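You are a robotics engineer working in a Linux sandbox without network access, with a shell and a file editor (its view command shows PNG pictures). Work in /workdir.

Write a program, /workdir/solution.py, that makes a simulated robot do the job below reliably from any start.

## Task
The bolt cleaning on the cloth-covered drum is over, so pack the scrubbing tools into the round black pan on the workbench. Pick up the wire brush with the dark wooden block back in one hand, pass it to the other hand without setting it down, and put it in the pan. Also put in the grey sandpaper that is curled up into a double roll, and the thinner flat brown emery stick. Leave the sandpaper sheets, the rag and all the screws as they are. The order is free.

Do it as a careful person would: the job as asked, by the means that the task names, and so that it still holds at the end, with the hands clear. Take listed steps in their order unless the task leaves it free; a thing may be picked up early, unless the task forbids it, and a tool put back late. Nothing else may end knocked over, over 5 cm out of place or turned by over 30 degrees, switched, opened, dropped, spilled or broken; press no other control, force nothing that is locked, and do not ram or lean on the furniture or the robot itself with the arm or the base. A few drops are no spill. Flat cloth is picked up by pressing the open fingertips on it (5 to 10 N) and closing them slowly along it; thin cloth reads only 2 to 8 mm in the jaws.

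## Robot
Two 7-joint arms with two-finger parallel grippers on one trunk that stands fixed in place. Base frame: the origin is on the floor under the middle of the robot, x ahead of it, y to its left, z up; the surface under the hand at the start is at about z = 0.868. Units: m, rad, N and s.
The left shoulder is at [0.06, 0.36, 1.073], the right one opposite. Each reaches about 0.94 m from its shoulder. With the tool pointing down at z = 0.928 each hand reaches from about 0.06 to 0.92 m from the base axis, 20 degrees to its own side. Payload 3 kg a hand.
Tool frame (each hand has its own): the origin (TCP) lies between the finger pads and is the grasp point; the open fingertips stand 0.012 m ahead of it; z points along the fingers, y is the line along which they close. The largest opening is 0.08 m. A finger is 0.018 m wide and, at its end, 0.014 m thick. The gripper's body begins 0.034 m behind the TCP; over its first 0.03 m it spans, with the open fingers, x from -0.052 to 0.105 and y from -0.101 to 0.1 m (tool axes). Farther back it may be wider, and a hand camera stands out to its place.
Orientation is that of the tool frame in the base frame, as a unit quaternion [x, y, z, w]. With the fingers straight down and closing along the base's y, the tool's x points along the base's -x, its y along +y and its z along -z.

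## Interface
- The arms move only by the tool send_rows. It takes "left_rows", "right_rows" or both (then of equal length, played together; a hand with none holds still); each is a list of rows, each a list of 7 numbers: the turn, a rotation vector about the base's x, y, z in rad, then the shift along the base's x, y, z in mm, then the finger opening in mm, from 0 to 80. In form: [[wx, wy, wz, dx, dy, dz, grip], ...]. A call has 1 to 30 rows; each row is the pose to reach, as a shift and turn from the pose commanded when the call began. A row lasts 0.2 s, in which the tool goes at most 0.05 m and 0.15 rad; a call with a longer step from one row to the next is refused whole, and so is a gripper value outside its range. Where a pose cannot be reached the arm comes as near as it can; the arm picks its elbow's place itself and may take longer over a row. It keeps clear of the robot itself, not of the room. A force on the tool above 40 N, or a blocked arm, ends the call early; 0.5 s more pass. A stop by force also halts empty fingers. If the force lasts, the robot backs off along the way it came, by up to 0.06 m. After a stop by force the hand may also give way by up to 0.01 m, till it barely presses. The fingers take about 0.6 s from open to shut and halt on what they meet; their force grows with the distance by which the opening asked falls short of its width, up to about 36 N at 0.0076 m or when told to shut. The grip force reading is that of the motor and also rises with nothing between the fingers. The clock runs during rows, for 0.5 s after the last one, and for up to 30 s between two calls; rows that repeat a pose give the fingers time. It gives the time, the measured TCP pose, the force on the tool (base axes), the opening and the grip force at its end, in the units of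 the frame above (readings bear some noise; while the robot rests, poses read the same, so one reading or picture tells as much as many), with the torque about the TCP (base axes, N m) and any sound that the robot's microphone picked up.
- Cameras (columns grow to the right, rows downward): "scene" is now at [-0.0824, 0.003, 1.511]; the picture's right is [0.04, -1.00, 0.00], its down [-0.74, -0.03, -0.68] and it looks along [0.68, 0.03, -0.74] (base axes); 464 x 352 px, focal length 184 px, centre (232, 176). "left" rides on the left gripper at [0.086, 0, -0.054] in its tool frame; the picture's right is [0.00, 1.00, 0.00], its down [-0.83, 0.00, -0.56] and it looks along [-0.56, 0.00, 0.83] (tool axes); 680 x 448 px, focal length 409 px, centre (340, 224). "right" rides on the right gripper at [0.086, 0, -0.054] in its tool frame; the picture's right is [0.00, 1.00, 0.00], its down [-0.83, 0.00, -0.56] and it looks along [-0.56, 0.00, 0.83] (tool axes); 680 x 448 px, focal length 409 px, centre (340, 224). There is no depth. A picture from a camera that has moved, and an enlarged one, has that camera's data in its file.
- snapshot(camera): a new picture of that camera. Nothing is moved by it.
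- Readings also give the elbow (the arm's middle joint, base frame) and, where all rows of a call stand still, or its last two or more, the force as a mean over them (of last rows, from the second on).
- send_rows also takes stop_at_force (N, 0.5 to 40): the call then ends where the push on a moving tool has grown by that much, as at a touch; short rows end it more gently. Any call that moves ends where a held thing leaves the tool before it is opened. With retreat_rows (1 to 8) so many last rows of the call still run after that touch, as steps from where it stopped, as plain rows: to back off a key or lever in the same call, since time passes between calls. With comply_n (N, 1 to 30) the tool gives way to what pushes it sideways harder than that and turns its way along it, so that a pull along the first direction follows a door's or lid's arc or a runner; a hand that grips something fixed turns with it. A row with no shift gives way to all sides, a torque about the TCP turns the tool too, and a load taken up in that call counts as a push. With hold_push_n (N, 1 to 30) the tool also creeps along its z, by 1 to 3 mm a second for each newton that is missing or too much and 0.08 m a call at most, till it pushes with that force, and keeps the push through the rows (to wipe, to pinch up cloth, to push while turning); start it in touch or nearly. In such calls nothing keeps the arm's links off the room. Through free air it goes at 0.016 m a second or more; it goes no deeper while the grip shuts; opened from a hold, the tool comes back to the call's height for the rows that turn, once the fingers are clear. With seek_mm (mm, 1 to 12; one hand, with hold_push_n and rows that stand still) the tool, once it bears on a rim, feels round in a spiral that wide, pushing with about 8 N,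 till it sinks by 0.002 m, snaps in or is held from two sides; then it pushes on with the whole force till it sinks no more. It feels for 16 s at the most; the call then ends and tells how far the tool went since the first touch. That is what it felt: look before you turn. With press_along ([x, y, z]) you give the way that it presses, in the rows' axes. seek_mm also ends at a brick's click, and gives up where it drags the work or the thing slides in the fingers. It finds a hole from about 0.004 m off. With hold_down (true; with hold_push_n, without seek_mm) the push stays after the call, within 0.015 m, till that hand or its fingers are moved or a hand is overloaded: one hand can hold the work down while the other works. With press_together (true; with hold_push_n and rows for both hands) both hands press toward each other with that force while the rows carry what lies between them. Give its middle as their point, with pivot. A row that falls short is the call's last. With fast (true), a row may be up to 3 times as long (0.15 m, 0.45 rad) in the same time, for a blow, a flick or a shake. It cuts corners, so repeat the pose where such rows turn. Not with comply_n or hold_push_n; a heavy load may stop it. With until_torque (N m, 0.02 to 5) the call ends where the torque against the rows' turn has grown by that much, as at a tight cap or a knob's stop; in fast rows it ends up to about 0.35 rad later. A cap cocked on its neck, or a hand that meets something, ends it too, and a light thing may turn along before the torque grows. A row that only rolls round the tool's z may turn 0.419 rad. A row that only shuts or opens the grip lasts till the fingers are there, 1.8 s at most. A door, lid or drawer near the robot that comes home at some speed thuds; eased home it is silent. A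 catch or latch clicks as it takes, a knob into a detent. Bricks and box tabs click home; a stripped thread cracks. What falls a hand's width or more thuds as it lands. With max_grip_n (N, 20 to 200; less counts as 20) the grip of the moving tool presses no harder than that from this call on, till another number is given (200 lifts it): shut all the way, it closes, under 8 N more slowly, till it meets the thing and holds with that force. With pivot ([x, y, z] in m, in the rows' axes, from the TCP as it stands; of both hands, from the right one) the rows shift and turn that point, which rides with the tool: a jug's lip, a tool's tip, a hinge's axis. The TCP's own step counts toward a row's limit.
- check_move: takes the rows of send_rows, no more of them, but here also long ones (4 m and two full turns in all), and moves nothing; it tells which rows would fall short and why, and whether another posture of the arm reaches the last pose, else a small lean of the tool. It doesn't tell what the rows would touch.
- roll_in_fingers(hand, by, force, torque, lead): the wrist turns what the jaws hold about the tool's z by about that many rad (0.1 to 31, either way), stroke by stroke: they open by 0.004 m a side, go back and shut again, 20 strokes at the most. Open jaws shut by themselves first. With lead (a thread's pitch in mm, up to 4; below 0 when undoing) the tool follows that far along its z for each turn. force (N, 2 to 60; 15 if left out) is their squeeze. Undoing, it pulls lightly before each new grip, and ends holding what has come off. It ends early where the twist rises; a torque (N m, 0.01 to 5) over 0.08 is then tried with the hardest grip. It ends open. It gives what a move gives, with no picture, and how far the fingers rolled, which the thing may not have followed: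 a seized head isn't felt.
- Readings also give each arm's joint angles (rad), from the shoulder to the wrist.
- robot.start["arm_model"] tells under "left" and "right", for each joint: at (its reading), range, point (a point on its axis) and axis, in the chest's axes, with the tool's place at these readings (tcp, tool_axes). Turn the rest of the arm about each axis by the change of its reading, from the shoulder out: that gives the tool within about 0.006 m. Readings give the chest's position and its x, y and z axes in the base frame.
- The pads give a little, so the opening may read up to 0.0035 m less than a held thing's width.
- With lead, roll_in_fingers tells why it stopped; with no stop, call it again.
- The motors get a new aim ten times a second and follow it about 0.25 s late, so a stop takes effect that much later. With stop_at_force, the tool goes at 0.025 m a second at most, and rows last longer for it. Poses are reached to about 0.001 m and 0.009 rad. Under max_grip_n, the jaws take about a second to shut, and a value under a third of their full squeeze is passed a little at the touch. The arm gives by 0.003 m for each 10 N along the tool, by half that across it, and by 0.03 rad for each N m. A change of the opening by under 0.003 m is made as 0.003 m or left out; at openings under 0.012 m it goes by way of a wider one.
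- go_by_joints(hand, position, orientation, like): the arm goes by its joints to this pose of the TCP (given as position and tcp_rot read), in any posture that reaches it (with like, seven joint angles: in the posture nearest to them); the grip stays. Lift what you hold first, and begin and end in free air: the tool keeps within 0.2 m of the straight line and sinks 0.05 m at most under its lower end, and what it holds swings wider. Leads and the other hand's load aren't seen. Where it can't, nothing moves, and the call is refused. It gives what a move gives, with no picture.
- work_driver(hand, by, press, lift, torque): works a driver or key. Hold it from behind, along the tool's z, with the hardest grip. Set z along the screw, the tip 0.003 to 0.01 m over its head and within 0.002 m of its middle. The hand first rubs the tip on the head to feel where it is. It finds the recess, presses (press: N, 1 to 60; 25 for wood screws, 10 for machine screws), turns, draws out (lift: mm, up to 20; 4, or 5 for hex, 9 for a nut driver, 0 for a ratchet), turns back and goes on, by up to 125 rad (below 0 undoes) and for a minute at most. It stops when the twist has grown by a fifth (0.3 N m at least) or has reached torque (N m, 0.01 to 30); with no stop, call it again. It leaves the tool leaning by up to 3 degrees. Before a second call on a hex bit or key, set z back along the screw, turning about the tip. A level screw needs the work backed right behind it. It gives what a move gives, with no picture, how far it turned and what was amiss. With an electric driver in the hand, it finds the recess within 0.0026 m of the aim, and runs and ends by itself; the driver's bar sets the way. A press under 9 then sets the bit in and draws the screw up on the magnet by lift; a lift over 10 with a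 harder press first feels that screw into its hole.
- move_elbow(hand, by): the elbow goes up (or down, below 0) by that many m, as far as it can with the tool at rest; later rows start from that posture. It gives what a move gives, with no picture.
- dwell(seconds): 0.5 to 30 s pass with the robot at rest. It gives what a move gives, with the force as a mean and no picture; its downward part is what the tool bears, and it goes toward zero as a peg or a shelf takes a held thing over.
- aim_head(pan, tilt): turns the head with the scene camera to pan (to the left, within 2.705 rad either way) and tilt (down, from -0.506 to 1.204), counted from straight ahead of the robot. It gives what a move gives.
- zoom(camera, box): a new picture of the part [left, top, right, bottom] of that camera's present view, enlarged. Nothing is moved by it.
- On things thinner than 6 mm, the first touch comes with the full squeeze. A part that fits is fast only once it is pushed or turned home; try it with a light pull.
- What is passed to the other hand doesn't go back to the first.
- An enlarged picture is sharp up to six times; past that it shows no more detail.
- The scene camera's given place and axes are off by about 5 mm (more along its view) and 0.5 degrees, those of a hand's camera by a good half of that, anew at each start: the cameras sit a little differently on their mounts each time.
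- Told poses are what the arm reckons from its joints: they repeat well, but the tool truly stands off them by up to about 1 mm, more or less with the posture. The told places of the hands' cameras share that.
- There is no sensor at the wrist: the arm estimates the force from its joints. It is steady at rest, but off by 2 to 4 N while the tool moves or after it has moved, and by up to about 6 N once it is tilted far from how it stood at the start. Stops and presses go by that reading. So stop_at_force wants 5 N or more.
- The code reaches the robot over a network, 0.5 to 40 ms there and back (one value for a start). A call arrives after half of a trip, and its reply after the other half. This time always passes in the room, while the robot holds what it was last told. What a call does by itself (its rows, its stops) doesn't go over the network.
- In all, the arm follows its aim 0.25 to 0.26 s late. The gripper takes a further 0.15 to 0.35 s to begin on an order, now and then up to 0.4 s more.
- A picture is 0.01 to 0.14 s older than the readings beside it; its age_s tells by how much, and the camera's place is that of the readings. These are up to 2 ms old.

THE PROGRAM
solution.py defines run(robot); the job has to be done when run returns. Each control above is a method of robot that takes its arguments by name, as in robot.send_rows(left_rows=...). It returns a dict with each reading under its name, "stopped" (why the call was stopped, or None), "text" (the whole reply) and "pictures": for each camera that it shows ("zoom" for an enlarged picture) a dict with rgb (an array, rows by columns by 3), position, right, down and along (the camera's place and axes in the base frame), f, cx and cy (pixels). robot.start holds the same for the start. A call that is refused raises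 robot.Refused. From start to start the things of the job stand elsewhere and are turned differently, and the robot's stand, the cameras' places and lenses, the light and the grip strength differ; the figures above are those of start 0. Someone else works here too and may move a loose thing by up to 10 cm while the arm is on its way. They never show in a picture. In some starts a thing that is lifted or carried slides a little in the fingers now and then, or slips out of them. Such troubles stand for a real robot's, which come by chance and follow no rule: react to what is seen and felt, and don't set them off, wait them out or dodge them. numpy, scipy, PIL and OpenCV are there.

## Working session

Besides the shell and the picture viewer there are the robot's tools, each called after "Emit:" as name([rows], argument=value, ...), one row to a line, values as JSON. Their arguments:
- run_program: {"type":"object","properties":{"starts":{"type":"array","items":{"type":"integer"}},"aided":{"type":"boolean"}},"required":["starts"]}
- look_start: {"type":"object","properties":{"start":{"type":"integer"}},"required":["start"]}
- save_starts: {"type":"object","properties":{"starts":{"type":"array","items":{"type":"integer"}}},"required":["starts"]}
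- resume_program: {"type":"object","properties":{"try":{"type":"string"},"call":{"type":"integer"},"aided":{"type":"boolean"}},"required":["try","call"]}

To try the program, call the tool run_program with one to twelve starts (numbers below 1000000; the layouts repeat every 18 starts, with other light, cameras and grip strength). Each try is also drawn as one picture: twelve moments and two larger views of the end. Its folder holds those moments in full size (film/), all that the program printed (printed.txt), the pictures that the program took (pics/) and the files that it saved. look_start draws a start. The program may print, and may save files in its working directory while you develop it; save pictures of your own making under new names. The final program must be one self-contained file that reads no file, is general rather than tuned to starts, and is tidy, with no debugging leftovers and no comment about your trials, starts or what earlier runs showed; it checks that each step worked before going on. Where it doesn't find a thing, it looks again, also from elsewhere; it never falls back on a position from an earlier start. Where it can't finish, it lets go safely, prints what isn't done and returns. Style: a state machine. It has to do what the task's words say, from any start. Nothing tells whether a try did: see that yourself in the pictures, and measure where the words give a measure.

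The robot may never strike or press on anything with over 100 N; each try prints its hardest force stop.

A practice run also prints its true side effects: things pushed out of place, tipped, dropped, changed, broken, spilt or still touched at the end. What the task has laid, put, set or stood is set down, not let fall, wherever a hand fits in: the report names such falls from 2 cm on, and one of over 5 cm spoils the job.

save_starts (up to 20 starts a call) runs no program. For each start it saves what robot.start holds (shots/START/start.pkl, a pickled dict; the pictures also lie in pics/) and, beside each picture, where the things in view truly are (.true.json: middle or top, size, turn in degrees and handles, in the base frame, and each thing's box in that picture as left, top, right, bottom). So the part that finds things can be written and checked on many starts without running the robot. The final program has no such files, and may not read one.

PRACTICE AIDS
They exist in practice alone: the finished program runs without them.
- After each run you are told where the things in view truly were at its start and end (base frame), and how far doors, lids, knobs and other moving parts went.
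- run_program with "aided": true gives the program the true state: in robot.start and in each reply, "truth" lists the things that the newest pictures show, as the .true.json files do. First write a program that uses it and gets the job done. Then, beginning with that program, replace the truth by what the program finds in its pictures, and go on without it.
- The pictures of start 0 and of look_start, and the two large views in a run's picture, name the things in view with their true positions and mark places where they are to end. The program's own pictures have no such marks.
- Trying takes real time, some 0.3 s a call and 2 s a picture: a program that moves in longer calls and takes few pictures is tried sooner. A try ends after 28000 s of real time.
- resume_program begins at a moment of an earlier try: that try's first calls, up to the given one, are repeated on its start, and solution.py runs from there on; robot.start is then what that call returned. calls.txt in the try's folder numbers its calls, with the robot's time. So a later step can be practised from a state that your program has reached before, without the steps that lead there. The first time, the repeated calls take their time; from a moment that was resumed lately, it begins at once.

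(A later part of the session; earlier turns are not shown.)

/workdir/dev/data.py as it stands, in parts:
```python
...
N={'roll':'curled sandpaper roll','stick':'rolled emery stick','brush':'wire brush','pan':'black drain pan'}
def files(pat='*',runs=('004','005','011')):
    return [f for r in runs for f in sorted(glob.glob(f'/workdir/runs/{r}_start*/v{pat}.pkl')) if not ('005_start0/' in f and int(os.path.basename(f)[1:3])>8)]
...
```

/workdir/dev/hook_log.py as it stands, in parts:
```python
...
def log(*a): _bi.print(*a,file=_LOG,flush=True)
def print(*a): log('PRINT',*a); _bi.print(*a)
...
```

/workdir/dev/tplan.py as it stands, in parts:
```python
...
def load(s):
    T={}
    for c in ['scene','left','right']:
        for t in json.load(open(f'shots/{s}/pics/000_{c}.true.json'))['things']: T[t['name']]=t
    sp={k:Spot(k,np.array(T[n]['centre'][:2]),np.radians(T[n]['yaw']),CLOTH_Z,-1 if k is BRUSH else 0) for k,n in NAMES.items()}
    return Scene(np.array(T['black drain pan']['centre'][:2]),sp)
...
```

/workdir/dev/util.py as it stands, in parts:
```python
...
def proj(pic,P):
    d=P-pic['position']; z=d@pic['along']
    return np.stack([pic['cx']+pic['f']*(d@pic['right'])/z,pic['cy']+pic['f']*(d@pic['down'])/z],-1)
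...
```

```bash
cd /workdir && cat dev/hook_log.py dev/hook_truth.py dev/data.py dev/mont.py dev/util.py; ls runs/011_start14 runs/005_start3 runs/004_start3; ls runs/*/v*.pkl | wc -l; ls shots/3 shots/3/pics; du -sh runs; ls tmp pics | head -50
```

```text
# ================= development hooks
import pickle as _pk, builtins as _bi, json as _js, traceback as _tb
_LOG=open('log.txt','w')
def log(*a): _bi.print(*a,file=_LOG,flush=True)
def print(*a): log('PRINT',*a); _bi.print(*a)
NAMES={ROLL:'curled sandpaper roll',STICK:'rolled emery stick',BRUSH:'wire brush','pan':'black drain pan'}
class Spy:
    def __init__(s,r):
        s.cloth=0.885; s.r=r; s.start=r.start; s.Refused=r.Refused; s.truth={}; s.n=0; s.calls=0; s.job=None; s.state=None; s.seen=set(); s.note(r.start)
    def note(s,rep):
        s.seen=set()
        for t in rep.get('truth',[]):
            if t['name']=='printed cover cloth':
                if abs(t['top_z']-getattr(s,'cloth',0.885))>0.003: log('   CLOTH top',t['top_z']); s.cloth=t['top_z']
            if t['name'] in NAMES.values():
                s.seen.add(t['name']); o=s.truth.get(t['name']); s.truth[t['name']]=t
                held=[h for h in (s.job.arms.holds.values() if s.job else []) if NAMES[h.kind]==t['name']]
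                if held and 'left_position' in rep:
                    h=held[-1]; P=make_pose(rep[h.hand+'_position'],Rotation.from_quat(rep[h.hand+'_tcp_rot']).as_matrix())
                    e=P[:3,:3].T@(np.array(t['centre'])-P[:3,3])-h.pose[:3,3]
                    T=P@h.pose; log('      inhand',h.hand,np.round(e*1000),'tilt',t['tilt'],'dyaw %.0f'%wrap(t['yaw']-np.degrees(np.arctan2(T[1,0],T[0,0])),180),'tall %.0f'%(1000*np.diff(t['foot_top_z'])[0]))
                elif not held and o and (np.linalg.norm(np.subtract(o['centre'],t['centre']))>0.003 or abs(wrap(o['yaw']-t['yaw'],360))>3):
                    log('   MOVED',t['name'],o['centre'],o['yaw'],'->',t['centre'],t['yaw'],'tilt',t['tilt'])
    def send_rows(s,**k):
        s.calls+=1; r=s.r.send_rows(**k)
        for h in HANDS:
            if h+'_rows' in k:
                log(f"  #{s.calls} t{r['time']:.1f} {h[0]} n{len(k[h+'_rows'])}",r[h+'_position'],'q',np.round(r[h+'_joint angles'],1).tolist(),'F',r[h+'_ft_force'],'gap',r[h+'_finger_gap'],r[h+'_grip_force'],('STOP '+r['stopped'][:150]) if r['stopped'] else '')
        extra=[l for l in r['text'].split('\n') if not l.startswith(('left_','right_','time','chest','head pan','left joints','right joints','stopped'))]
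        if extra: log('      TEXT',extra)
        s.note(r); return r
    def __getattr__(s,name):
        f=getattr(s.r,name)
        def g(**k):
            s.calls+=1; r=f(**k); s.note(r)
            if name in('move_elbow','go_by_joints'): log(f'  #{s.calls}',name,k,np.round(s.job.arms.reading[k['hand']+'_joint angles'],1),'->',np.round(r[k['hand']+'_joint angles'],1),r['stopped'])
            if name in('snapshot','zoom'):
                pic=dict(list(r['pictures'].values())[0]); s.n+=1; a=s.job.arms
                fn=f"v{s.n:02d}_{s.state.name}_{k['camera'][0]}"; cv2.imwrite(fn+'.png',pic.pop('rgb')[...,::-1]); log(f'  #{s.calls} PIC',fn)
                _pk.dump(dict(pic=pic,hand=k['camera'],truth={n:dict(t,fresh=n in s.seen) for n,t in s.truth.items()},all=r.get('truth'),reading={x:y for x,y in a.reading.items() if x not in('pictures','truth','arm_model','text')},
                    holds={h:(o.kind.name,o.pose,o.bristles) for h,o in a.holds.items()},kind=s.job.kind and s.job.kind.name),open(fn+'.pkl','wb'))
            return r
        return g
class DevJob(Job):
    def trace(s,state):
        s.robot.state=state; log('STATE',state.name,s.kind and s.kind.name)
        if state is State.GRASP:
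            g=s.grasp; log('   grasp',g.hold.hand,np.round(g.pose[:3,3],4),'along %.0f pitch %.0f sign %d open %.0f cost %.1f'%(g.hold.along*1000,np.degrees(g.hold.pitch),g.hold.sign,g.opening*1000,g.cost))
        if state is State.SET_DOWN:
            p=s.placing; log('   placing',np.round(p.pose[:3,3],4),'roll %.0f gap %.0f cost %.1f'%(np.degrees(np.arcsin(p.pose[2,1])),p.floor_gap*1000,p.cost))
def run(robot):
    spy=Spy(robot); job=DevJob(spy); spy.job=job
    try: job.run()
    except Exception: log(_tb.format_exc()); raise
    for n,t in spy.truth.items(): log('END',n,t['centre'],t['yaw'],t['tilt'],t['foot_top_z'])
class Eyes:
    def __init__(s,robot,arms): s.r=robot; s.arms=arms
    def look(s,hand,scene):
        s.r.snapshot(camera=hand); T=s.r.truth; seen=s.r.seen
        pan=np.array(T[NAMES['pan']]['centre'][:2]) if NAMES['pan'] in seen else None
        out={}
        for k in KINDS:
            if NAMES[k] in seen and k not in [h.kind for h in s.arms.holds.values()]:
                t=T[NAMES[k]]
                out[k]=Spot(k,np.array(t['centre'][:2]),np.radians(t['yaw']),CLOTH_Z,0 if k is not BRUSH or not 60<t['tilt']<120 else -1 if s.r.job.receiver is None else 1)
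        return pan,out
    def measure_hold(s,hold):
        s.r.snapshot(camera=OTHER[hold.hand]); return hold
import glob,pickle,cv2,numpy as np,os,sys
sys.path.insert(0,'/workdir/dev')
def parts(*names):
    g={}
    exec(compile(''.join(open(f'/workdir/dev/{n}.py').read() for n in names),'parts','exec'),sys.modules['__main__'].__dict__)
N={'roll':'curled sandpaper roll','stick':'rolled emery stick','brush':'wire brush','pan':'black drain pan'}
def files(pat='*',runs=('004','005','011')):
    return [f for r in runs for f in sorted(glob.glob(f'/workdir/runs/{r}_start*/v{pat}.pkl')) if not ('005_start0/' in f and int(os.path.basename(f)[1:3])>8)]
def load(f):
    d=pickle.load(open(f,'rb')); d['pic']['rgb']=cv2.imread(f[:-3]+'png')[...,::-1].copy(); d['name']=f[14:-4]; return d
import cv2,numpy as np,sys,glob
def mont(ims,cols,w,out='/workdir/tmp/m.png',labels=None):
    L=[]
    for i,im in enumerate(ims):
        lab=labels[i] if labels else None
        if isinstance(im,str): lab=lab or '/'.join(im.split('/')[-2:])[:-4]; im=cv2.imread(im)
        im=cv2.resize(im,(w,int(round(w*im.shape[0]/im.shape[1]))),interpolation=cv2.INTER_AREA)
        if lab: cv2.putText(im,lab,(3,12),0,0.4,(0,255,0),1)
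        L.append(im)
    h=max(i.shape[0] for i in L); L=[np.pad(i,((0,h-i.shape[0]),(0,0),(0,0))) for i in L]
    while len(L)%cols: L.append(L[0]*0)
    cv2.imwrite(out,np.vstack([np.hstack(L[i:i+cols]) for i in range(0,len(L),cols)]))
if __name__=='__main__': mont(sys.argv[3:],int(sys.argv[1]),int(sys.argv[2]))
import numpy as np, cv2, pickle
from scipy.spatial.transform import Rotation as Rot
def proj(pic,P):
    d=P-pic['position']; z=d@pic['along']
    return np.stack([pic['cx']+pic['f']*(d@pic['right'])/z,pic['cy']+pic['f']*(d@pic['down'])/z],-1)
def plane(pic,o,a,b,ra,rb,res,grid=0.01):
    A=np.arange(ra[0],ra[1],res);B=np.arange(rb[0],rb[1],res)
    P=o+A[None,:,None]*a+B[:,None,None]*b
    uv=(proj(pic,P)-0.5).astype(np.float32)
    im=cv2.remap(pic['rgb'],uv[...,0],uv[...,1],cv2.INTER_CUBIC)[...,::-1].copy()
    if grid:
        ov=im.copy()
        for g in np.arange(np.ceil(ra[0]/grid),ra[1]/grid):
            x=int((g*grid-ra[0])/res); cv2.line(ov,(x,0),(x,9999),(0,0,255) if g%5==0 else (0,255,0),1)
            if g%2==0: cv2.putText(im,'%d'%round(g*grid*1000),(x+1,12),0,0.4,(255,0,0),1)
        for g in np.arange(np.ceil(rb[0]/grid),rb[1]/grid):
            y=int((g*grid-rb[0])/res); cv2.line(ov,(0,y),(9999,y),(0,0,255) if g%5==0 else (0,255,0),1)
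            if g%2==0: cv2.putText(im,'%d'%round(g*grid*1000),(1,y-1),0,0.4,(255,0,0),1)
        im=cv2.addWeighted(im,0.75,ov,0.25,0)
    return im
runs/004_start3:
calls.txt
film.png
log.txt
printed.txt
solution.py
v01_SURVEY_l.pkl
v01_SURVEY_l.png
v02_SURVEY_r.pkl
v02_SURVEY_r.png
v03_APPROACH_l.pkl
v03_APPROACH_l.png
v04_APPROACH_l.pkl
v04_APPROACH_l.png
v05_CARRY_l.pkl
v05_CARRY_l.png
v06_INSPECT_l.pkl
v06_INSPECT_l.png
v07_APPROACH_l.pkl
v07_APPROACH_l.png
v08_APPROACH_l.pkl
v08_APPROACH_l.png
v09_CARRY_l.pkl
v09_CARRY_l.png
v10_INSPECT_l.pkl
v10_INSPECT_l.png
v11_APPROACH_r.pkl
v11_APPROACH_r.png
v12_APPROACH_r.pkl
v12_APPROACH_r.png
v13_PASS_l.pkl
v13_PASS_l.png
v14_PASS_r.pkl
v14_PASS_r.png
v15_CARRY_l.pkl
v15_CARRY_l.png
v16_INSPECT_l.pkl
v16_INSPECT_l.png

runs/011_start14:
calls.txt
film.png
log.txt
printed.txt
solution.py
v01_SURVEY_l.pkl
v01_SURVEY_l.png
v02_SURVEY_r.pkl
v02_SURVEY_r.png
v03_APPROACH_l.pkl
v03_APPROACH_l.png
v04_APPROACH_l.pkl
v04_APPROACH_l.png
v05_GRASP_l.pkl
v05_GRASP_l.png
v06_CARRY_l.pkl
v06_CARRY_l.png
v07_INSPECT_l.pkl
v07_INSPECT_l.png
v08_APPROACH_l.pkl
v08_APPROACH_l.png
v09_APPROACH_l.pkl
v09_APPROACH_l.png
v10_GRASP_l.pkl
v10_GRASP_l.png
v11_CARRY_l.pkl
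v11_CARRY_l.png
v12_INSPECT_l.pkl
v12_INSPECT_l.png
v13_APPROACH_r.pkl
v13_APPROACH_r.png
v14_APPROACH_r.pkl
v14_APPROACH_r.png
v15_GRASP_r.pkl
v15_GRASP_r.png
v16_PASS_l.pkl
v16_PASS_l.png
v17_PASS_r.pkl
v17_PASS_r.png
v18_CARRY_l.pkl
v18_CARRY_l.png
v19_INSPECT_l.pkl
v19_INSPECT_l.png
415
shots/3:
pics
start.pkl

shots/3/pics:
000_left.json
000_left.png
000_left.true.json
000_right.json
000_right.png
000_right.true.json
000_scene.json
000_scene.png
000_scene.true.json
274M	runs
pics:

tmp:
col.py
m.png
ov.py
ov0.png
ov1.png
ov2.png
ov3.png
ov4.png
ov5.pngls: cannot access 'runs/005_start3': No such file or directory
```

```bash
cd /workdir && python3 dev/mont.py 4 480 runs/011_start14/v*.png
```

```text
(no output)
```

View /workdir/tmp/m.png

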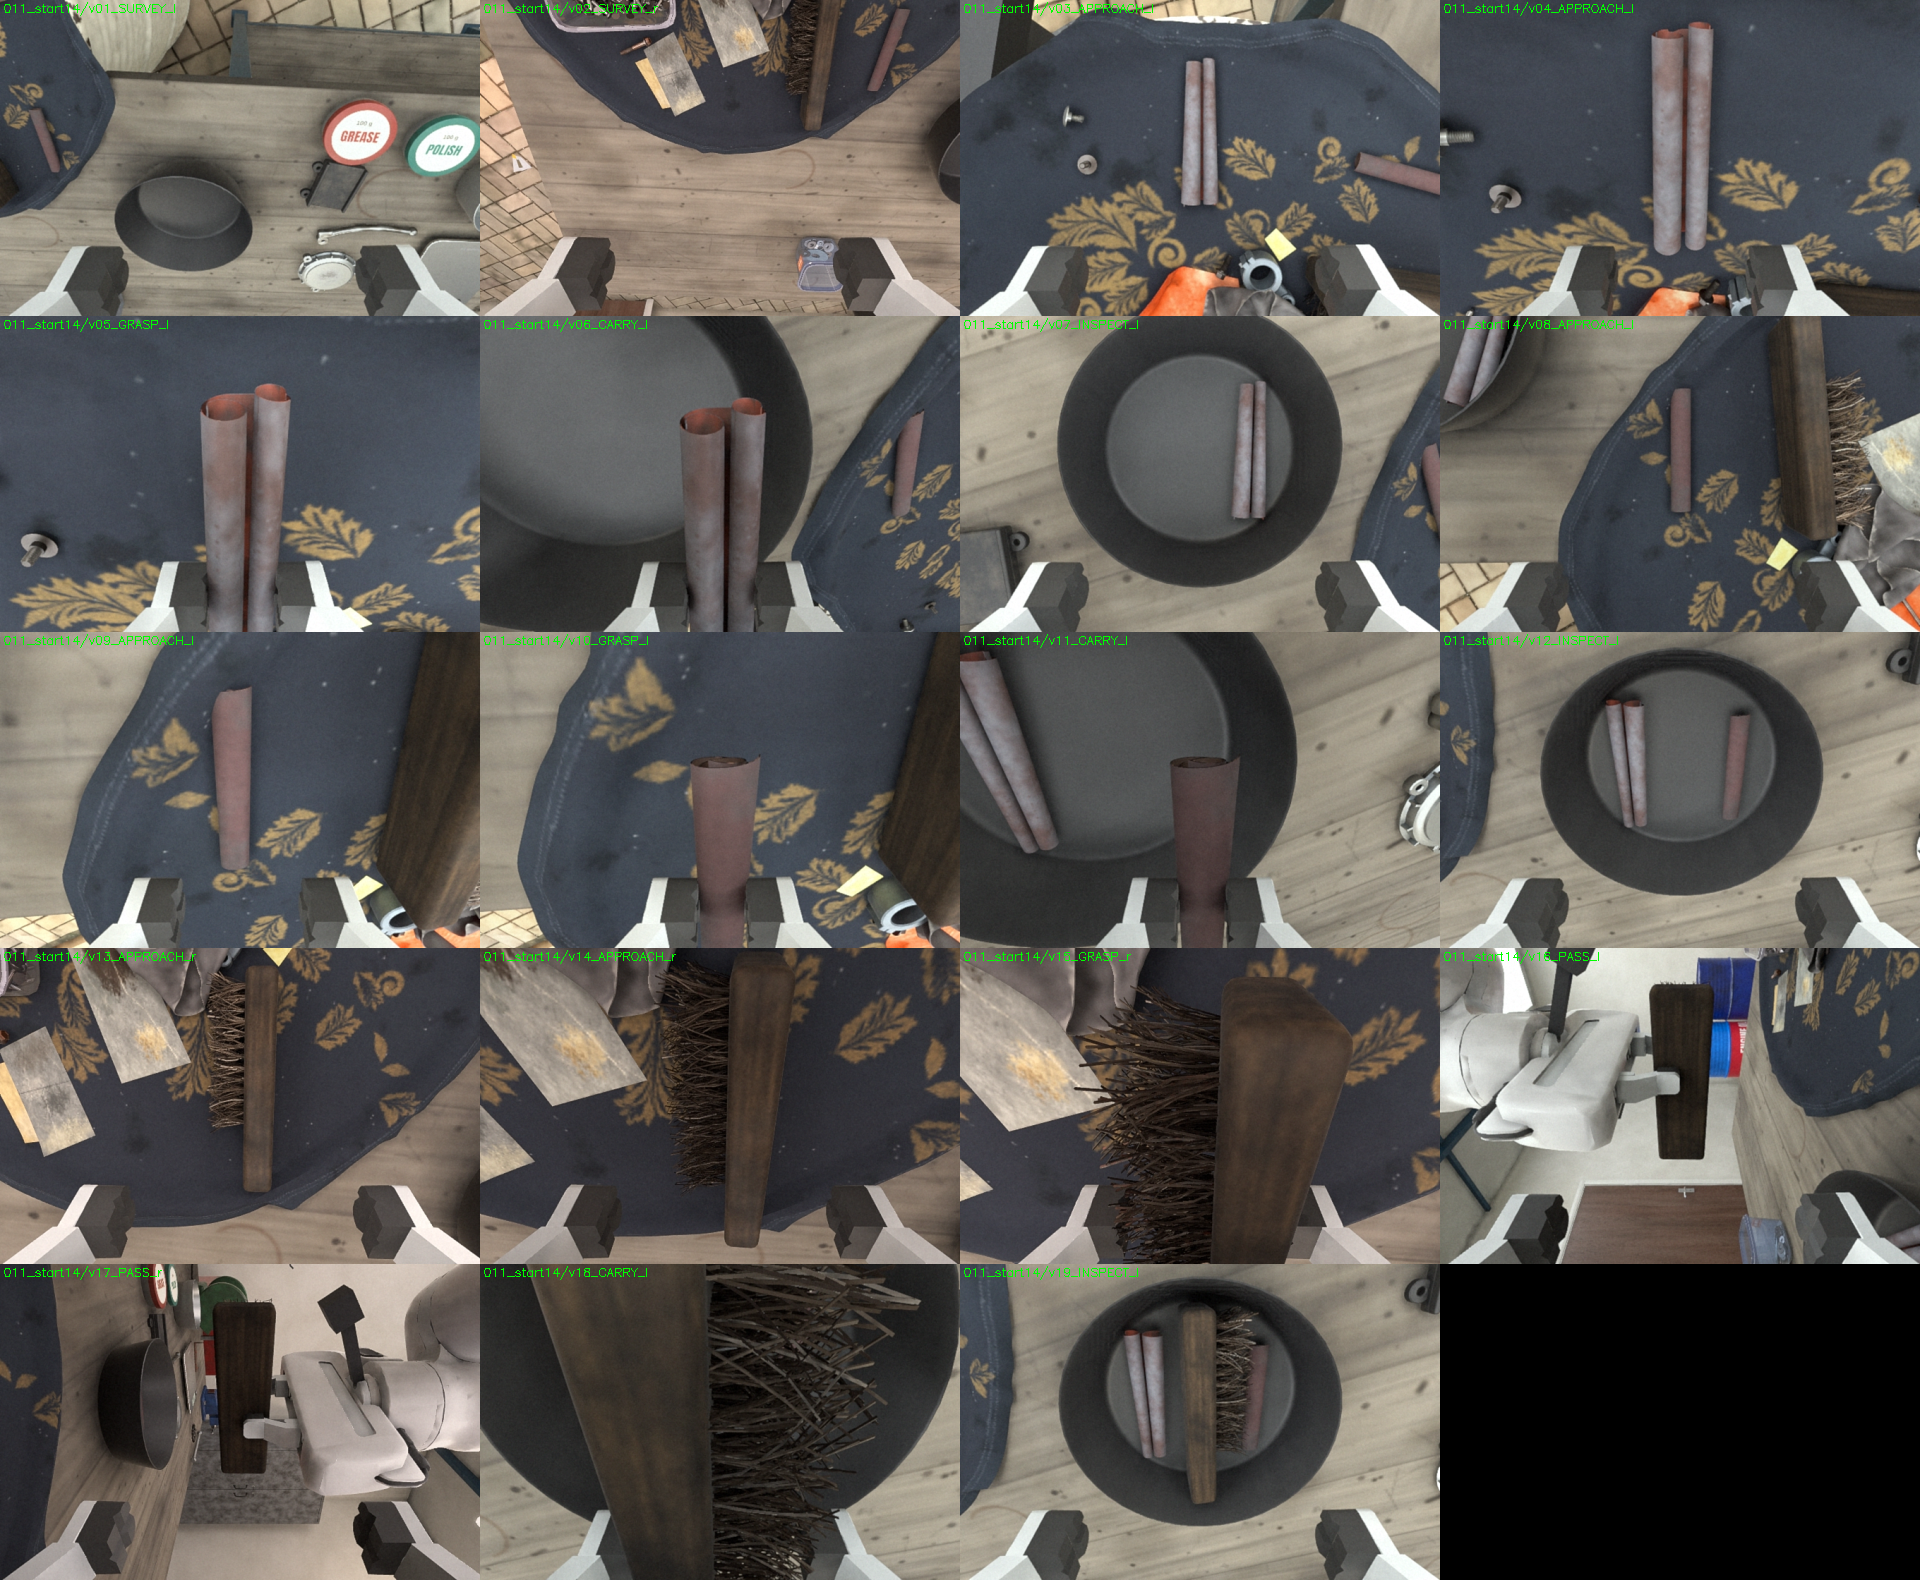

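```bash
cd /workdir && python3 dev/mont.py 6 320 runs/011_start*/v08*.png runs/005_start*/v07*.png runs/004*/v07*.png && cp tmp/m.png tmp/m1.png && python3 dev/mont.py 4 464 shots/{0,3,5,7,9,11,13,16}/pics/000_scene.png
```

```text
(no output)
```

View /workdir/tmp/m1.png

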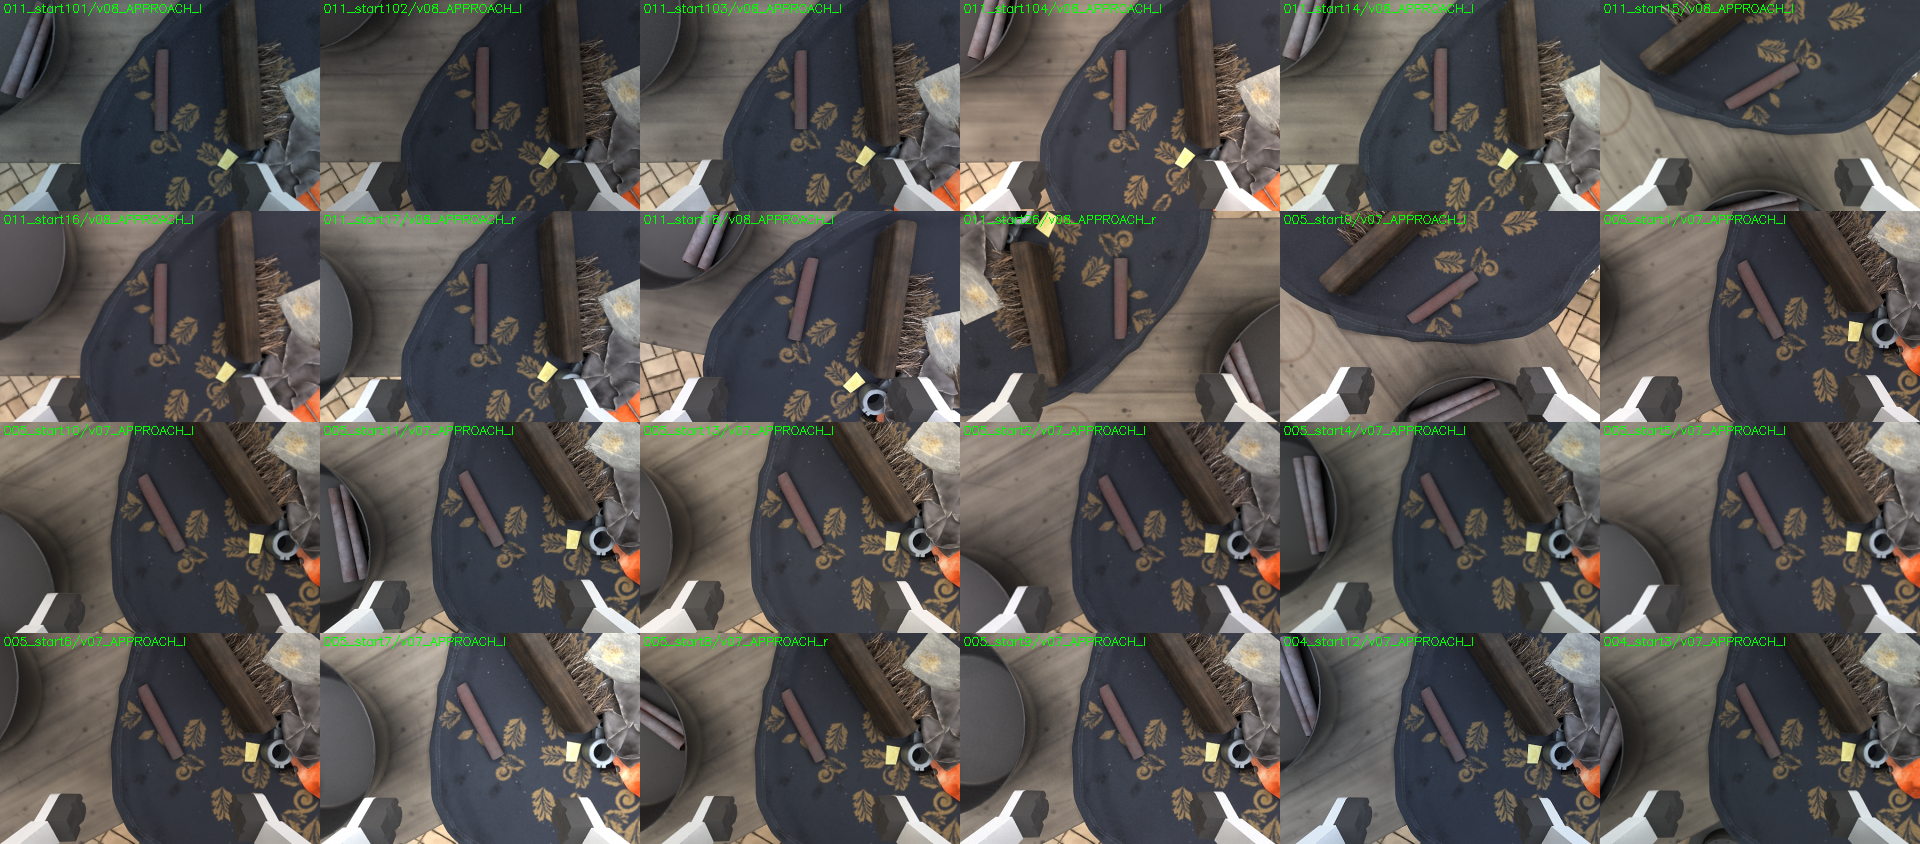

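View /workdir/tmp/m.png

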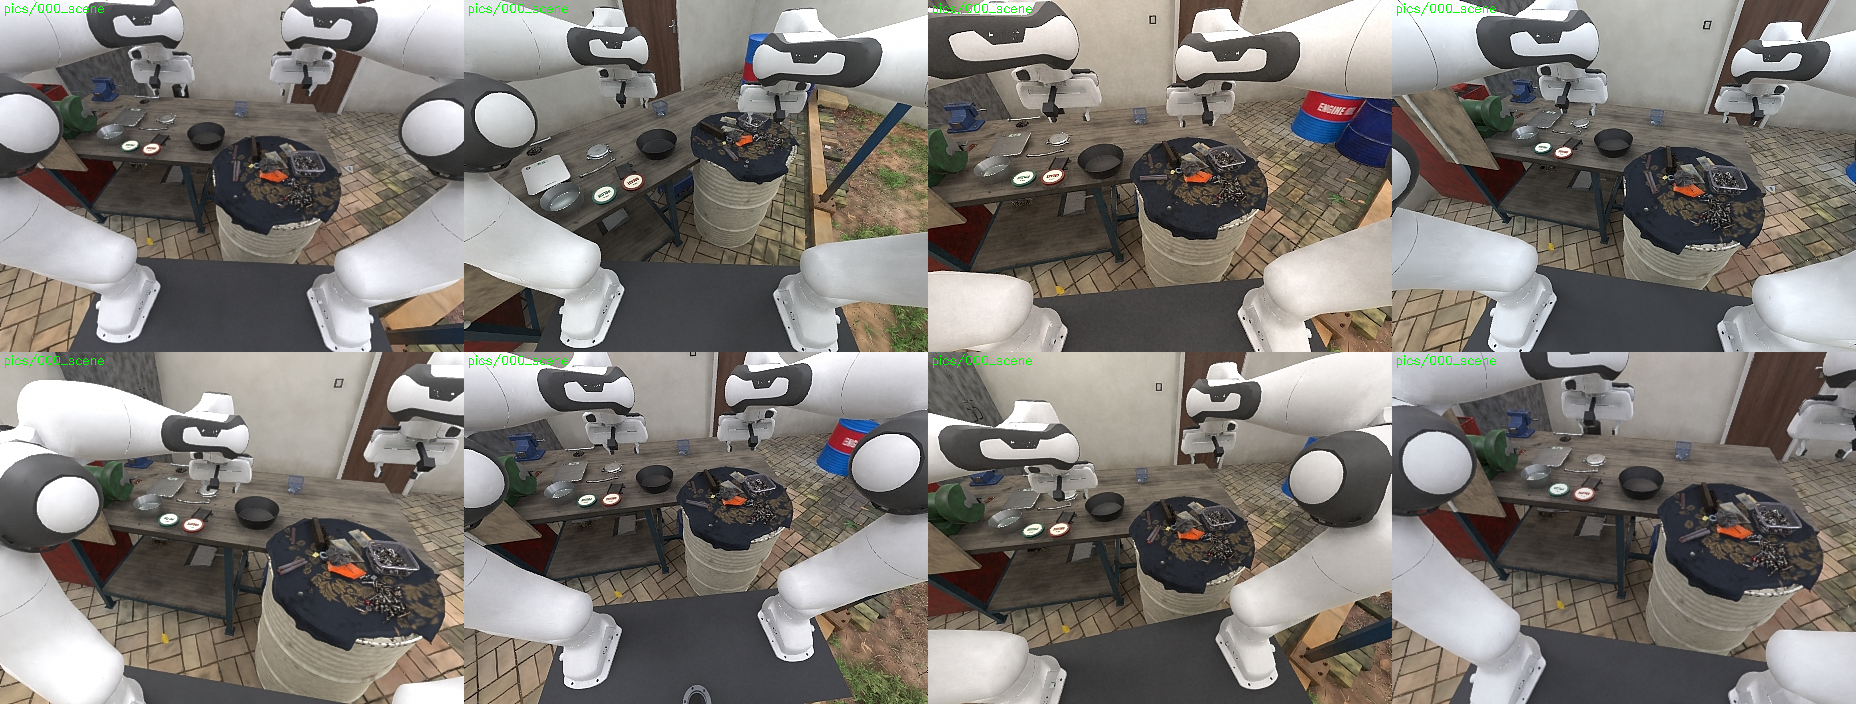

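```bash
cd /workdir && cat tmp/col.py; python3 - <<'E'
import pickle
d=pickle.load(open('runs/011_start14/v08_APPROACH_l.pkl','rb'))
print(d['pic']); print(d['truth']['wire brush']); print([ (t['name'],t['centre'],t.get('size')) for t in d['all']])
s=pickle.load(open('shots/3/start.pkl','rb')); print(s.keys(), s['pictures'].keys())
for i in range(0,18,3):
    s=pickle.load(open(f'shots/{i}/start.pkl','rb')); print([(k,p['f'],p['cx'],p['cy'],p['rgb'].shape) for k,p in s['pictures'].items()])
E
```

```text
import sys; sys.path.insert(0,'dev')
from data import *; from util import proj
import collections
S=collections.defaultdict(list)
def samp(pic,P):
    uv=proj(pic,P); ok=(uv[:,0]>3)&(uv[:,0]<676)&(uv[:,1]>3)&(uv[:,1]<325)
    if ok.mean()<0.6: return None
    uv=uv[ok].astype(int); return np.median(np.log(pic['L'][uv[:,1],uv[:,0]]+4),0)
def rect(t,x0,x1,y0,y1,z):
    a=np.radians(t['yaw']); R=np.array([[np.cos(a),-np.sin(a)],[np.sin(a),np.cos(a)]])
    g=np.stack(np.meshgrid(np.linspace(x0,x1,15),np.linspace(y0,y1,5)),-1).reshape(-1,2)@R.T+t['centre'][:2]
    return np.c_[g,np.full(len(g),z)]
for f in files():
    d=load(f); pic=d['pic']; pic['L']=cv2.GaussianBlur(pic['rgb'].astype(np.float32),(0,0),1.2); T=d['truth']
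    if 'PASS' in f or d['holds'] or len(T)<4: continue
    gap=d['reading'][d['hand']+'_finger_gap']
    from scipy.spatial.transform import Rotation as Rot
    R=Rot.from_quat(d['reading'][d['hand']+'_tcp_rot']).as_matrix(); p=np.array(d['reading'][d['hand']+'_position'])
    def fing(y): 
        uv=proj(pic,np.array([[0.009,s*(gap/2+y),z] for s in(-1,1) for z in np.linspace(-0.003,0.009,8)])@R.T+p).astype(int)
        return np.median(np.log(pic['L'][uv[:,1],uv[:,0]]+4),0)
    pad=fing(0.005); o={'padabs':pad}
    pan=np.array(T[N['pan']]['centre'])
    inp=lambda t:'_pan' if np.linalg.norm(np.array(t['centre'])[:2]-pan[:2])<0.09 else ''
    t=T[N['stick']]; o['stick'+inp(t)]=samp(pic,rect(t,-.04,.04,-.003,.003,t['centre'][2]+.004))
    if not inp(t): o['cloth']=samp(pic,rect(t,-.05,.02,.02,.04,.869))
    t=T[N['roll']]; o['roll'+inp(t)]=samp(pic,rect(t,-.05,.05,-.01,.01,t['centre'][2]+.006))
    t=T[N['brush']]
    if not inp(t):
        o['block']=samp(pic,rect(t,-.07,.07,.010,.018,.917)); o['bristle']=samp(pic,rect(t,-.07,.02,-.018,-.004,.914))
    a=np.linspace(0,6.28,60); c=np.c_[np.cos(a),np.sin(a),0*a]
    if 'INSPECT' in f:
        o['bench']=samp(pic,pan+c*0.125+[0,0,.033]); o['wall']=samp(pic,pan+c*0.098+[0,0,.015])
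        if not inp(t): o['floor']=samp(pic,pan+c*0.02+[0,0,-.029])
    for k,v in o.items():
        if v is not None: S[k].append(np.r_[v if k=='padabs' else v-pad, v])
def ft(v): return np.c_[v.mean(1),v[:,0]-v[:,1],v[:,1]-v[:,2]]
for k,v in S.items():
    v=np.array(v)
    for nm,w in(('rel',v[:,:3]),('raw',v[:,3:])):
        F=ft(w); print(f'{k:10s}{len(v):4d}',nm,' | '.join(n+' '+' '.join('%5.2f'%x for x in np.percentile(F[:,i],[0,5,50,95,100])) for i,n in enumerate(['L','RG','GB'])))
{'position': array([ 0.6353, -0.0967,  1.1285]), 'right': array([-0.0665, -0.9978,  0.0037]), 'down': array([-0.9952,  0.0666,  0.071 ]), 'along': array([-0.0712,  0.0011, -0.9974]), 'f': 408.9, 'cx': 340.0, 'cy': 224.0, 'age_s': 0.041}
{'name': 'wire brush', 'centre': [0.649, -0.207, 0.893], 'size': [0.17, 0.048, 0.051], 'yaw': 3.0, 'tilt': 86, 'foot_top_z': [0.867, 0.918], 'fresh': True}
[('wire brush', [0.649, -0.207, 0.893], [0.17, 0.048, 0.051]), ('black drain pan', [0.76, 0.1, 0.901], [0.21, 0.205, 0.066]), ('curled sandpaper roll', [0.743, 0.057, 0.881], [0.123, 0.031, 0.017]), ('rolled emery stick', [0.637, -0.097, 0.874], [0.102, 0.017, 0.009]), ('yellow paper scrap', [0.536, -0.182, 0.869], None), ('cast alloy bracket', [0.531, -0.214, 0.878], [0.062, 0.034, 0.018]), ('grey polishing rag', [0.533, -0.258, 0.881], None), ('threaded rod', [0.515, -0.273, 0.871], [0.004, 0.004, 0.13]), ('orange fine sandpaper', [0.474, -0.272, 0.872], None), ('worn grey sandpaper', [0.585, -0.311, 0.869], None), ('printed cover cloth', [0.488, -0.289, 0.87], None), ('square screw tub', [0.529, -0.44, 0.898], [0.134, 0.134, 0.058]), ('long bolt', [0.629, -0.434, 0.874], [0.013, 0.012, 0.046]), ('tan sandpaper strip', [0.681, -0.408, 0.869], None), ('grey sandpaper strip', [0.671, -0.385, 0.869],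 None)]
dict_keys(['stopped', 'text', 'time', 'left_position', 'left_tcp_rot', 'left_ft_force', 'left_moment', 'left_finger_gap', 'left_grip_force', 'left_joint angles', 'left_elbow', 'right_position', 'right_tcp_rot', 'right_ft_force', 'right_moment', 'right_finger_gap', 'right_grip_force', 'right_joint angles', 'right_elbow', 'chest position', 'chest axes', 'head pan, tilt', 'pictures', 'arm_model']) dict_keys(['scene', 'right', 'left'])
[('scene', 183.5, 232.0, 176.0, (352, 464, 3)), ('right', 408.9, 340.0, 224.0, (448, 680, 3)), ('left', 408.9, 340.0, 224.0, (448, 680, 3))]
[('scene', 186.0, 232.0, 176.0, (352, 464, 3)), ('right', 408.9, 340.0, 224.0, (448, 680, 3)), ('left', 408.9, 340.0, 224.0, (448, 680, 3))]
[('scene', 181.1, 232.0, 176.0, (352, 464, 3)), ('right', 408.9, 340.0, 224.0, (448, 680, 3)), ('left', 408.9, 340.0, 224.0, (448, 680, 3))]
[('scene', 227.9, 232.0, 176.0, (352, 464, 3)), ('right', 408.9, 340.0, 224.0, (448, 680, 3)), ('left', 408.9, 340.0, 224.0, (448, 680, 3))]
[('scene', 181.2, 232.0, 176.0, (352, 464, 3)), ('right', 408.9, 340.0, 224.0, (448, 680, 3)), ('left', 408.9, 340.0, 224.0, (448, 680, 3))]
[('scene', 178.5, 232.0, 176.0, (352, 464, 3)), ('right', 408.9, 340.0, 224.0, (448, 680, 3)), ('left', 408.9, 340.0, 224.0, (448, 680, 3))]
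```

```bash
cd /workdir && cat > tmp/col2.py <<'E'
import sys; sys.path.insert(0,'dev')
from data import *; from util import proj
import collections
from scipy.spatial.transform import Rotation as Rot
def samp(pic,P,need=0.6):
    uv=proj(pic,P); ok=(uv[:,0]>3)&(uv[:,0]<676)&(uv[:,1]>3)&(uv[:,1]<325)
    if ok.mean()<need: return None
    uv=uv[ok].astype(int); return np.log(pic['L'][uv[:,1],uv[:,0]]+4)
def rect(t,x0,x1,y0,y1,z):
    a=np.radians(t['yaw']); R=np.array([[np.cos(a),-np.sin(a)],[np.sin(a),np.cos(a)]])
    g=np.stack(np.meshgrid(np.linspace(x0,x1,25),np.linspace(y0,y1,7)),-1).reshape(-1,2)@R.T+t['centre'][:2]
    return np.c_[g,np.full(len(g),z)]
out=[]
for f in files():
    d=load(f); pic=d['pic']; pic['L']=cv2.GaussianBlur(pic['rgb'].astype(np.float32),(0,0),1.2); T=d['truth']
    if len(T)<4: continue
    gap=d['reading'][d['hand']+'_finger_gap']
    R=Rot.from_quat(d['reading'][d['hand']+'_tcp_rot']).as_matrix(); p=np.array(d['reading'][d['hand']+'_position'])
    def fing(P):
        uv=proj(pic,np.array(P)@R.T+p).astype(int).clip(0,[679,447])
        return np.log(pic['L'][uv[:,1],uv[:,0]]+4)
    o={'pad':fing([[0.009,s*(gap/2+0.005),z] for s in(-1,1) for z in np.linspace(-0.003,0.009,8)]),
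       'white':fing([[0.010,s*(gap/2+y),z] for s in(-1,1) for y in (.012,.016) for z in np.linspace(-0.014,-0.010,3)]),
       'all':np.log(pic['L'][::16,::16].reshape(-1,3)+4)}
    if not('PASS' in f or d['holds']):
        pan=np.array(T[N['pan']]['centre'])
        inp=lambda t:'_pan' if np.linalg.norm(np.array(t['centre'])[:2]-pan[:2])<0.09 else ''
        t=T[N['stick']]
        if not inp(T[N['brush']]): o['stick'+inp(t)]=samp(pic,rect(t,-.04,.04,-.003,.003,t['centre'][2]+.004))
        if not inp(t): o['cloth']=samp(pic,rect(t,-.05,.02,.02,.04,.869))
        t=T[N['roll']]; o['roll'+inp(t)]=samp(pic,rect(t,-.05,.05,-.01,.01,t['centre'][2]+.006))
        t=T[N['brush']]
        if not inp(t):
            o['block']=samp(pic,rect(t,-.07,.07,.010,.018,.917)); o['bristle']=samp(pic,rect(t,-.07,.02,-.018,-.004,.914))
            b=rect(t,-.07,.07,.0255,.0255,.895)
            if (pic['position']-b.mean(0))[:2]@[-np.sin(np.radians(t['yaw'])),np.cos(np.radians(t['yaw']))]>0.07: o['back']=samp(pic,b)
        a=np.linspace(0,6.28,120); c=np.c_[np.cos(a),np.sin(a),0*a]
        o['bench']=samp(pic,(pan+c*0.16+[0,0,-.033])[c[:,1]>-0.3],0.3)
        if 'INSPECT' in f:
            o['wall']=samp(pic,pan+c*0.098+[0,0,.015])
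            if not inp(t): o['floor']=samp(pic,pan+c*0.02+[0,0,-.029])
    out.append((d['name'],d['hand'],{k:v for k,v in o.items() if v is not None}))
pickle.dump(out,open('tmp/col2.pkl','wb'))
def ft(v): v=np.median(v,0); return np.array([v.mean(),v[0]-v[1],v[1]-v[2]])
np.set_printoptions(precision=2,suppress=True,floatmode='fixed')
for n,h,o in out:
    if n.startswith(('011_start14/','011_start101/')): print(n[4:],*[k+str(ft(o[k])) for k in('pad','white','all','cloth','stick') if k in o])
E
python3 tmp/col2.py
```

```text
start101/v01_SURVEY_l pad[ 4.18 -0.11 -0.05] white[ 5.30 -0.12 -0.07] all[ 4.63 -0.03  0.01] cloth[ 4.04 -0.19 -0.21] stick[ 4.53  0.10 -0.08]
start101/v02_SURVEY_r pad[4.22 0.01 0.00] white[ 5.36 -0.01 -0.01] all[4.44 0.07 0.08] cloth[ 4.11 -0.05 -0.15] stick[ 4.57  0.22 -0.02]
start101/v03_APPROACH_l pad[ 4.22 -0.10 -0.06] white[ 5.34 -0.11 -0.05] all[ 4.02 -0.18 -0.18] cloth[ 3.98 -0.19 -0.22] stick[ 4.44  0.11 -0.08]
start101/v04_APPROACH_l pad[ 4.04 -0.09 -0.05] white[ 5.22 -0.11 -0.05] all[ 4.10 -0.19 -0.21]
start101/v05_GRASP_l pad[ 4.15 -0.10 -0.05] white[ 5.35 -0.11 -0.05] all[ 4.18 -0.19 -0.20]
start101/v06_CARRY_l pad[ 3.78 -0.09 -0.06] white[ 5.04 -0.11 -0.06] all[ 4.15 -0.07 -0.14]
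start101/v07_INSPECT_l pad[ 4.19 -0.10 -0.05] white[ 5.32 -0.11 -0.06] all[ 4.27 -0.11 -0.06]
start101/v08_APPROACH_l pad[ 4.13 -0.09 -0.04] white[ 5.26 -0.10 -0.06] all[ 4.10 -0.06 -0.05] cloth[ 3.88 -0.19 -0.23] stick[ 4.36  0.10 -0.08]
start101/v09_APPROACH_l pad[ 3.98 -0.10 -0.03] white[ 5.22 -0.11 -0.05] all[ 4.02 -0.18 -0.18] cloth[ 3.99 -0.19 -0.22] stick[ 4.44  0.11 -0.08]
start101/v10_GRASP_l pad[ 4.04 -0.09 -0.05] white[ 5.28 -0.11 -0.05] all[ 4.04 -0.18 -0.19]
start101/v11_CARRY_l pad[ 3.97 -0.09 -0.04] white[ 5.19 -0.11 -0.05] all[ 4.28 -0.09 -0.09]
start101/v12_INSPECT_l pad[ 4.10 -0.10 -0.05] white[ 5.25 -0.11 -0.06] all[ 4.17 -0.10 -0.06]
start101/v13_APPROACH_r pad[ 4.11  0.02 -0.01] white[ 5.30 -0.01 -0.02] all[ 4.28  0.08 -0.01]
start101/v14_APPROACH_r pad[ 4.06  0.02 -0.00] white[ 5.25 -0.02 -0.02] all[ 4.13 -0.01 -0.08]
start101/v15_GRASP_r pad[3.95 0.05 0.06] white[ 5.18 -0.02 -0.02] all[4.03 0.04 0.01]
start101/v16_PASS_l pad[ 4.12 -0.13 -0.08] white[ 5.21 -0.12 -0.08] all[ 4.61 -0.07 -0.03]
start101/v17_PASS_r pad[4.14 0.00 0.01] white[ 5.25 -0.01 -0.03] all[4.65 0.05 0.04]
start101/v18_CARRY_l pad[ 3.82 -0.10 -0.05] white[ 5.10 -0.12 -0.08] all[ 3.77 -0.06 -0.01]
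start101/v19_INSPECT_l pad[ 4.07 -0.12 -0.05] white[ 5.27 -0.12 -0.07] all[ 4.22 -0.05 -0.11]
start14/v01_SURVEY_l pad[ 4.26 -0.00  0.04] white[ 5.38 -0.03  0.02] all[4.76 0.06 0.12] cloth[ 4.18 -0.08 -0.12] stick[4.64 0.19 0.01]
start14/v02_SURVEY_r pad[4.21 0.08 0.06] white[5.35 0.05 0.03] all[4.90 0.12 0.13] cloth[ 4.10  0.01 -0.11] stick[4.57 0.28 0.02]
start14/v03_APPROACH_l pad[ 4.60 -0.00  0.03] white[ 5.54 -0.02  0.01] all[ 4.39 -0.07 -0.10] cloth[ 4.37 -0.08 -0.12] stick[4.84 0.19 0.01]
start14/v04_APPROACH_l pad[4.25 0.01 0.06] white[ 5.42 -0.03  0.02] all[ 4.33 -0.08 -0.11]
start14/v05_GRASP_l pad[ 4.29 -0.00  0.03] white[ 5.52 -0.02  0.01] all[ 4.42 -0.07 -0.11]
start14/v06_CARRY_l pad[ 4.03 -0.01  0.07] white[ 5.27 -0.02  0.03] all[ 4.47  0.04 -0.01]
start14/v07_INSPECT_l pad[4.48 0.01 0.04] white[ 5.53 -0.02  0.02] all[ 4.64 -0.01  0.01]
start14/v08_APPROACH_l pad[4.40 0.01 0.05] white[ 5.44 -0.03  0.02] all[4.39 0.03 0.01] cloth[ 4.18 -0.08 -0.12] stick[4.63 0.20 0.01]
start14/v09_APPROACH_l pad[4.31 0.00 0.05] white[ 5.49 -0.01  0.04] all[ 4.43 -0.08 -0.10] cloth[ 4.40 -0.07 -0.12] stick[4.83 0.20 0.01]
start14/v10_GRASP_l pad[4.24 0.01 0.06] white[ 5.45 -0.02  0.03] all[ 4.35 -0.07 -0.10]
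start14/v11_CARRY_l pad[ 4.09 -0.00  0.03] white[ 5.32 -0.02  0.02] all[ 4.44 -0.01 -0.00]
start14/v12_INSPECT_l pad[4.34 0.00 0.03] white[ 5.46 -0.03  0.01] all[4.72 0.06 0.08]
start14/v13_APPROACH_r pad[4.38 0.07 0.03] white[5.49 0.04 0.03] all[ 4.29  0.12 -0.01]
start14/v14_APPROACH_r pad[3.98 0.10 0.05] white[5.13 0.05 0.03] all[ 4.08  0.08 -0.05]
start14/v15_GRASP_r pad[4.04 0.12 0.10] white[5.30 0.05 0.02] all[ 4.16  0.07 -0.05]
start14/v16_PASS_l pad[ 4.24 -0.01  0.02] white[ 5.36 -0.03  0.01] all[4.74 0.03 0.06]
start14/v17_PASS_r pad[4.05 0.09 0.04] white[5.09 0.04 0.02] all[4.55 0.11 0.09]
start14/v18_CARRY_l pad[3.92 0.12 0.13] white[ 5.29 -0.03  0.02] all[3.92 0.06 0.10]
start14/v19_INSPECT_l pad[4.38 0.01 0.03] white[ 5.47 -0.03  0.01] all[4.73 0.05 0.10]
```

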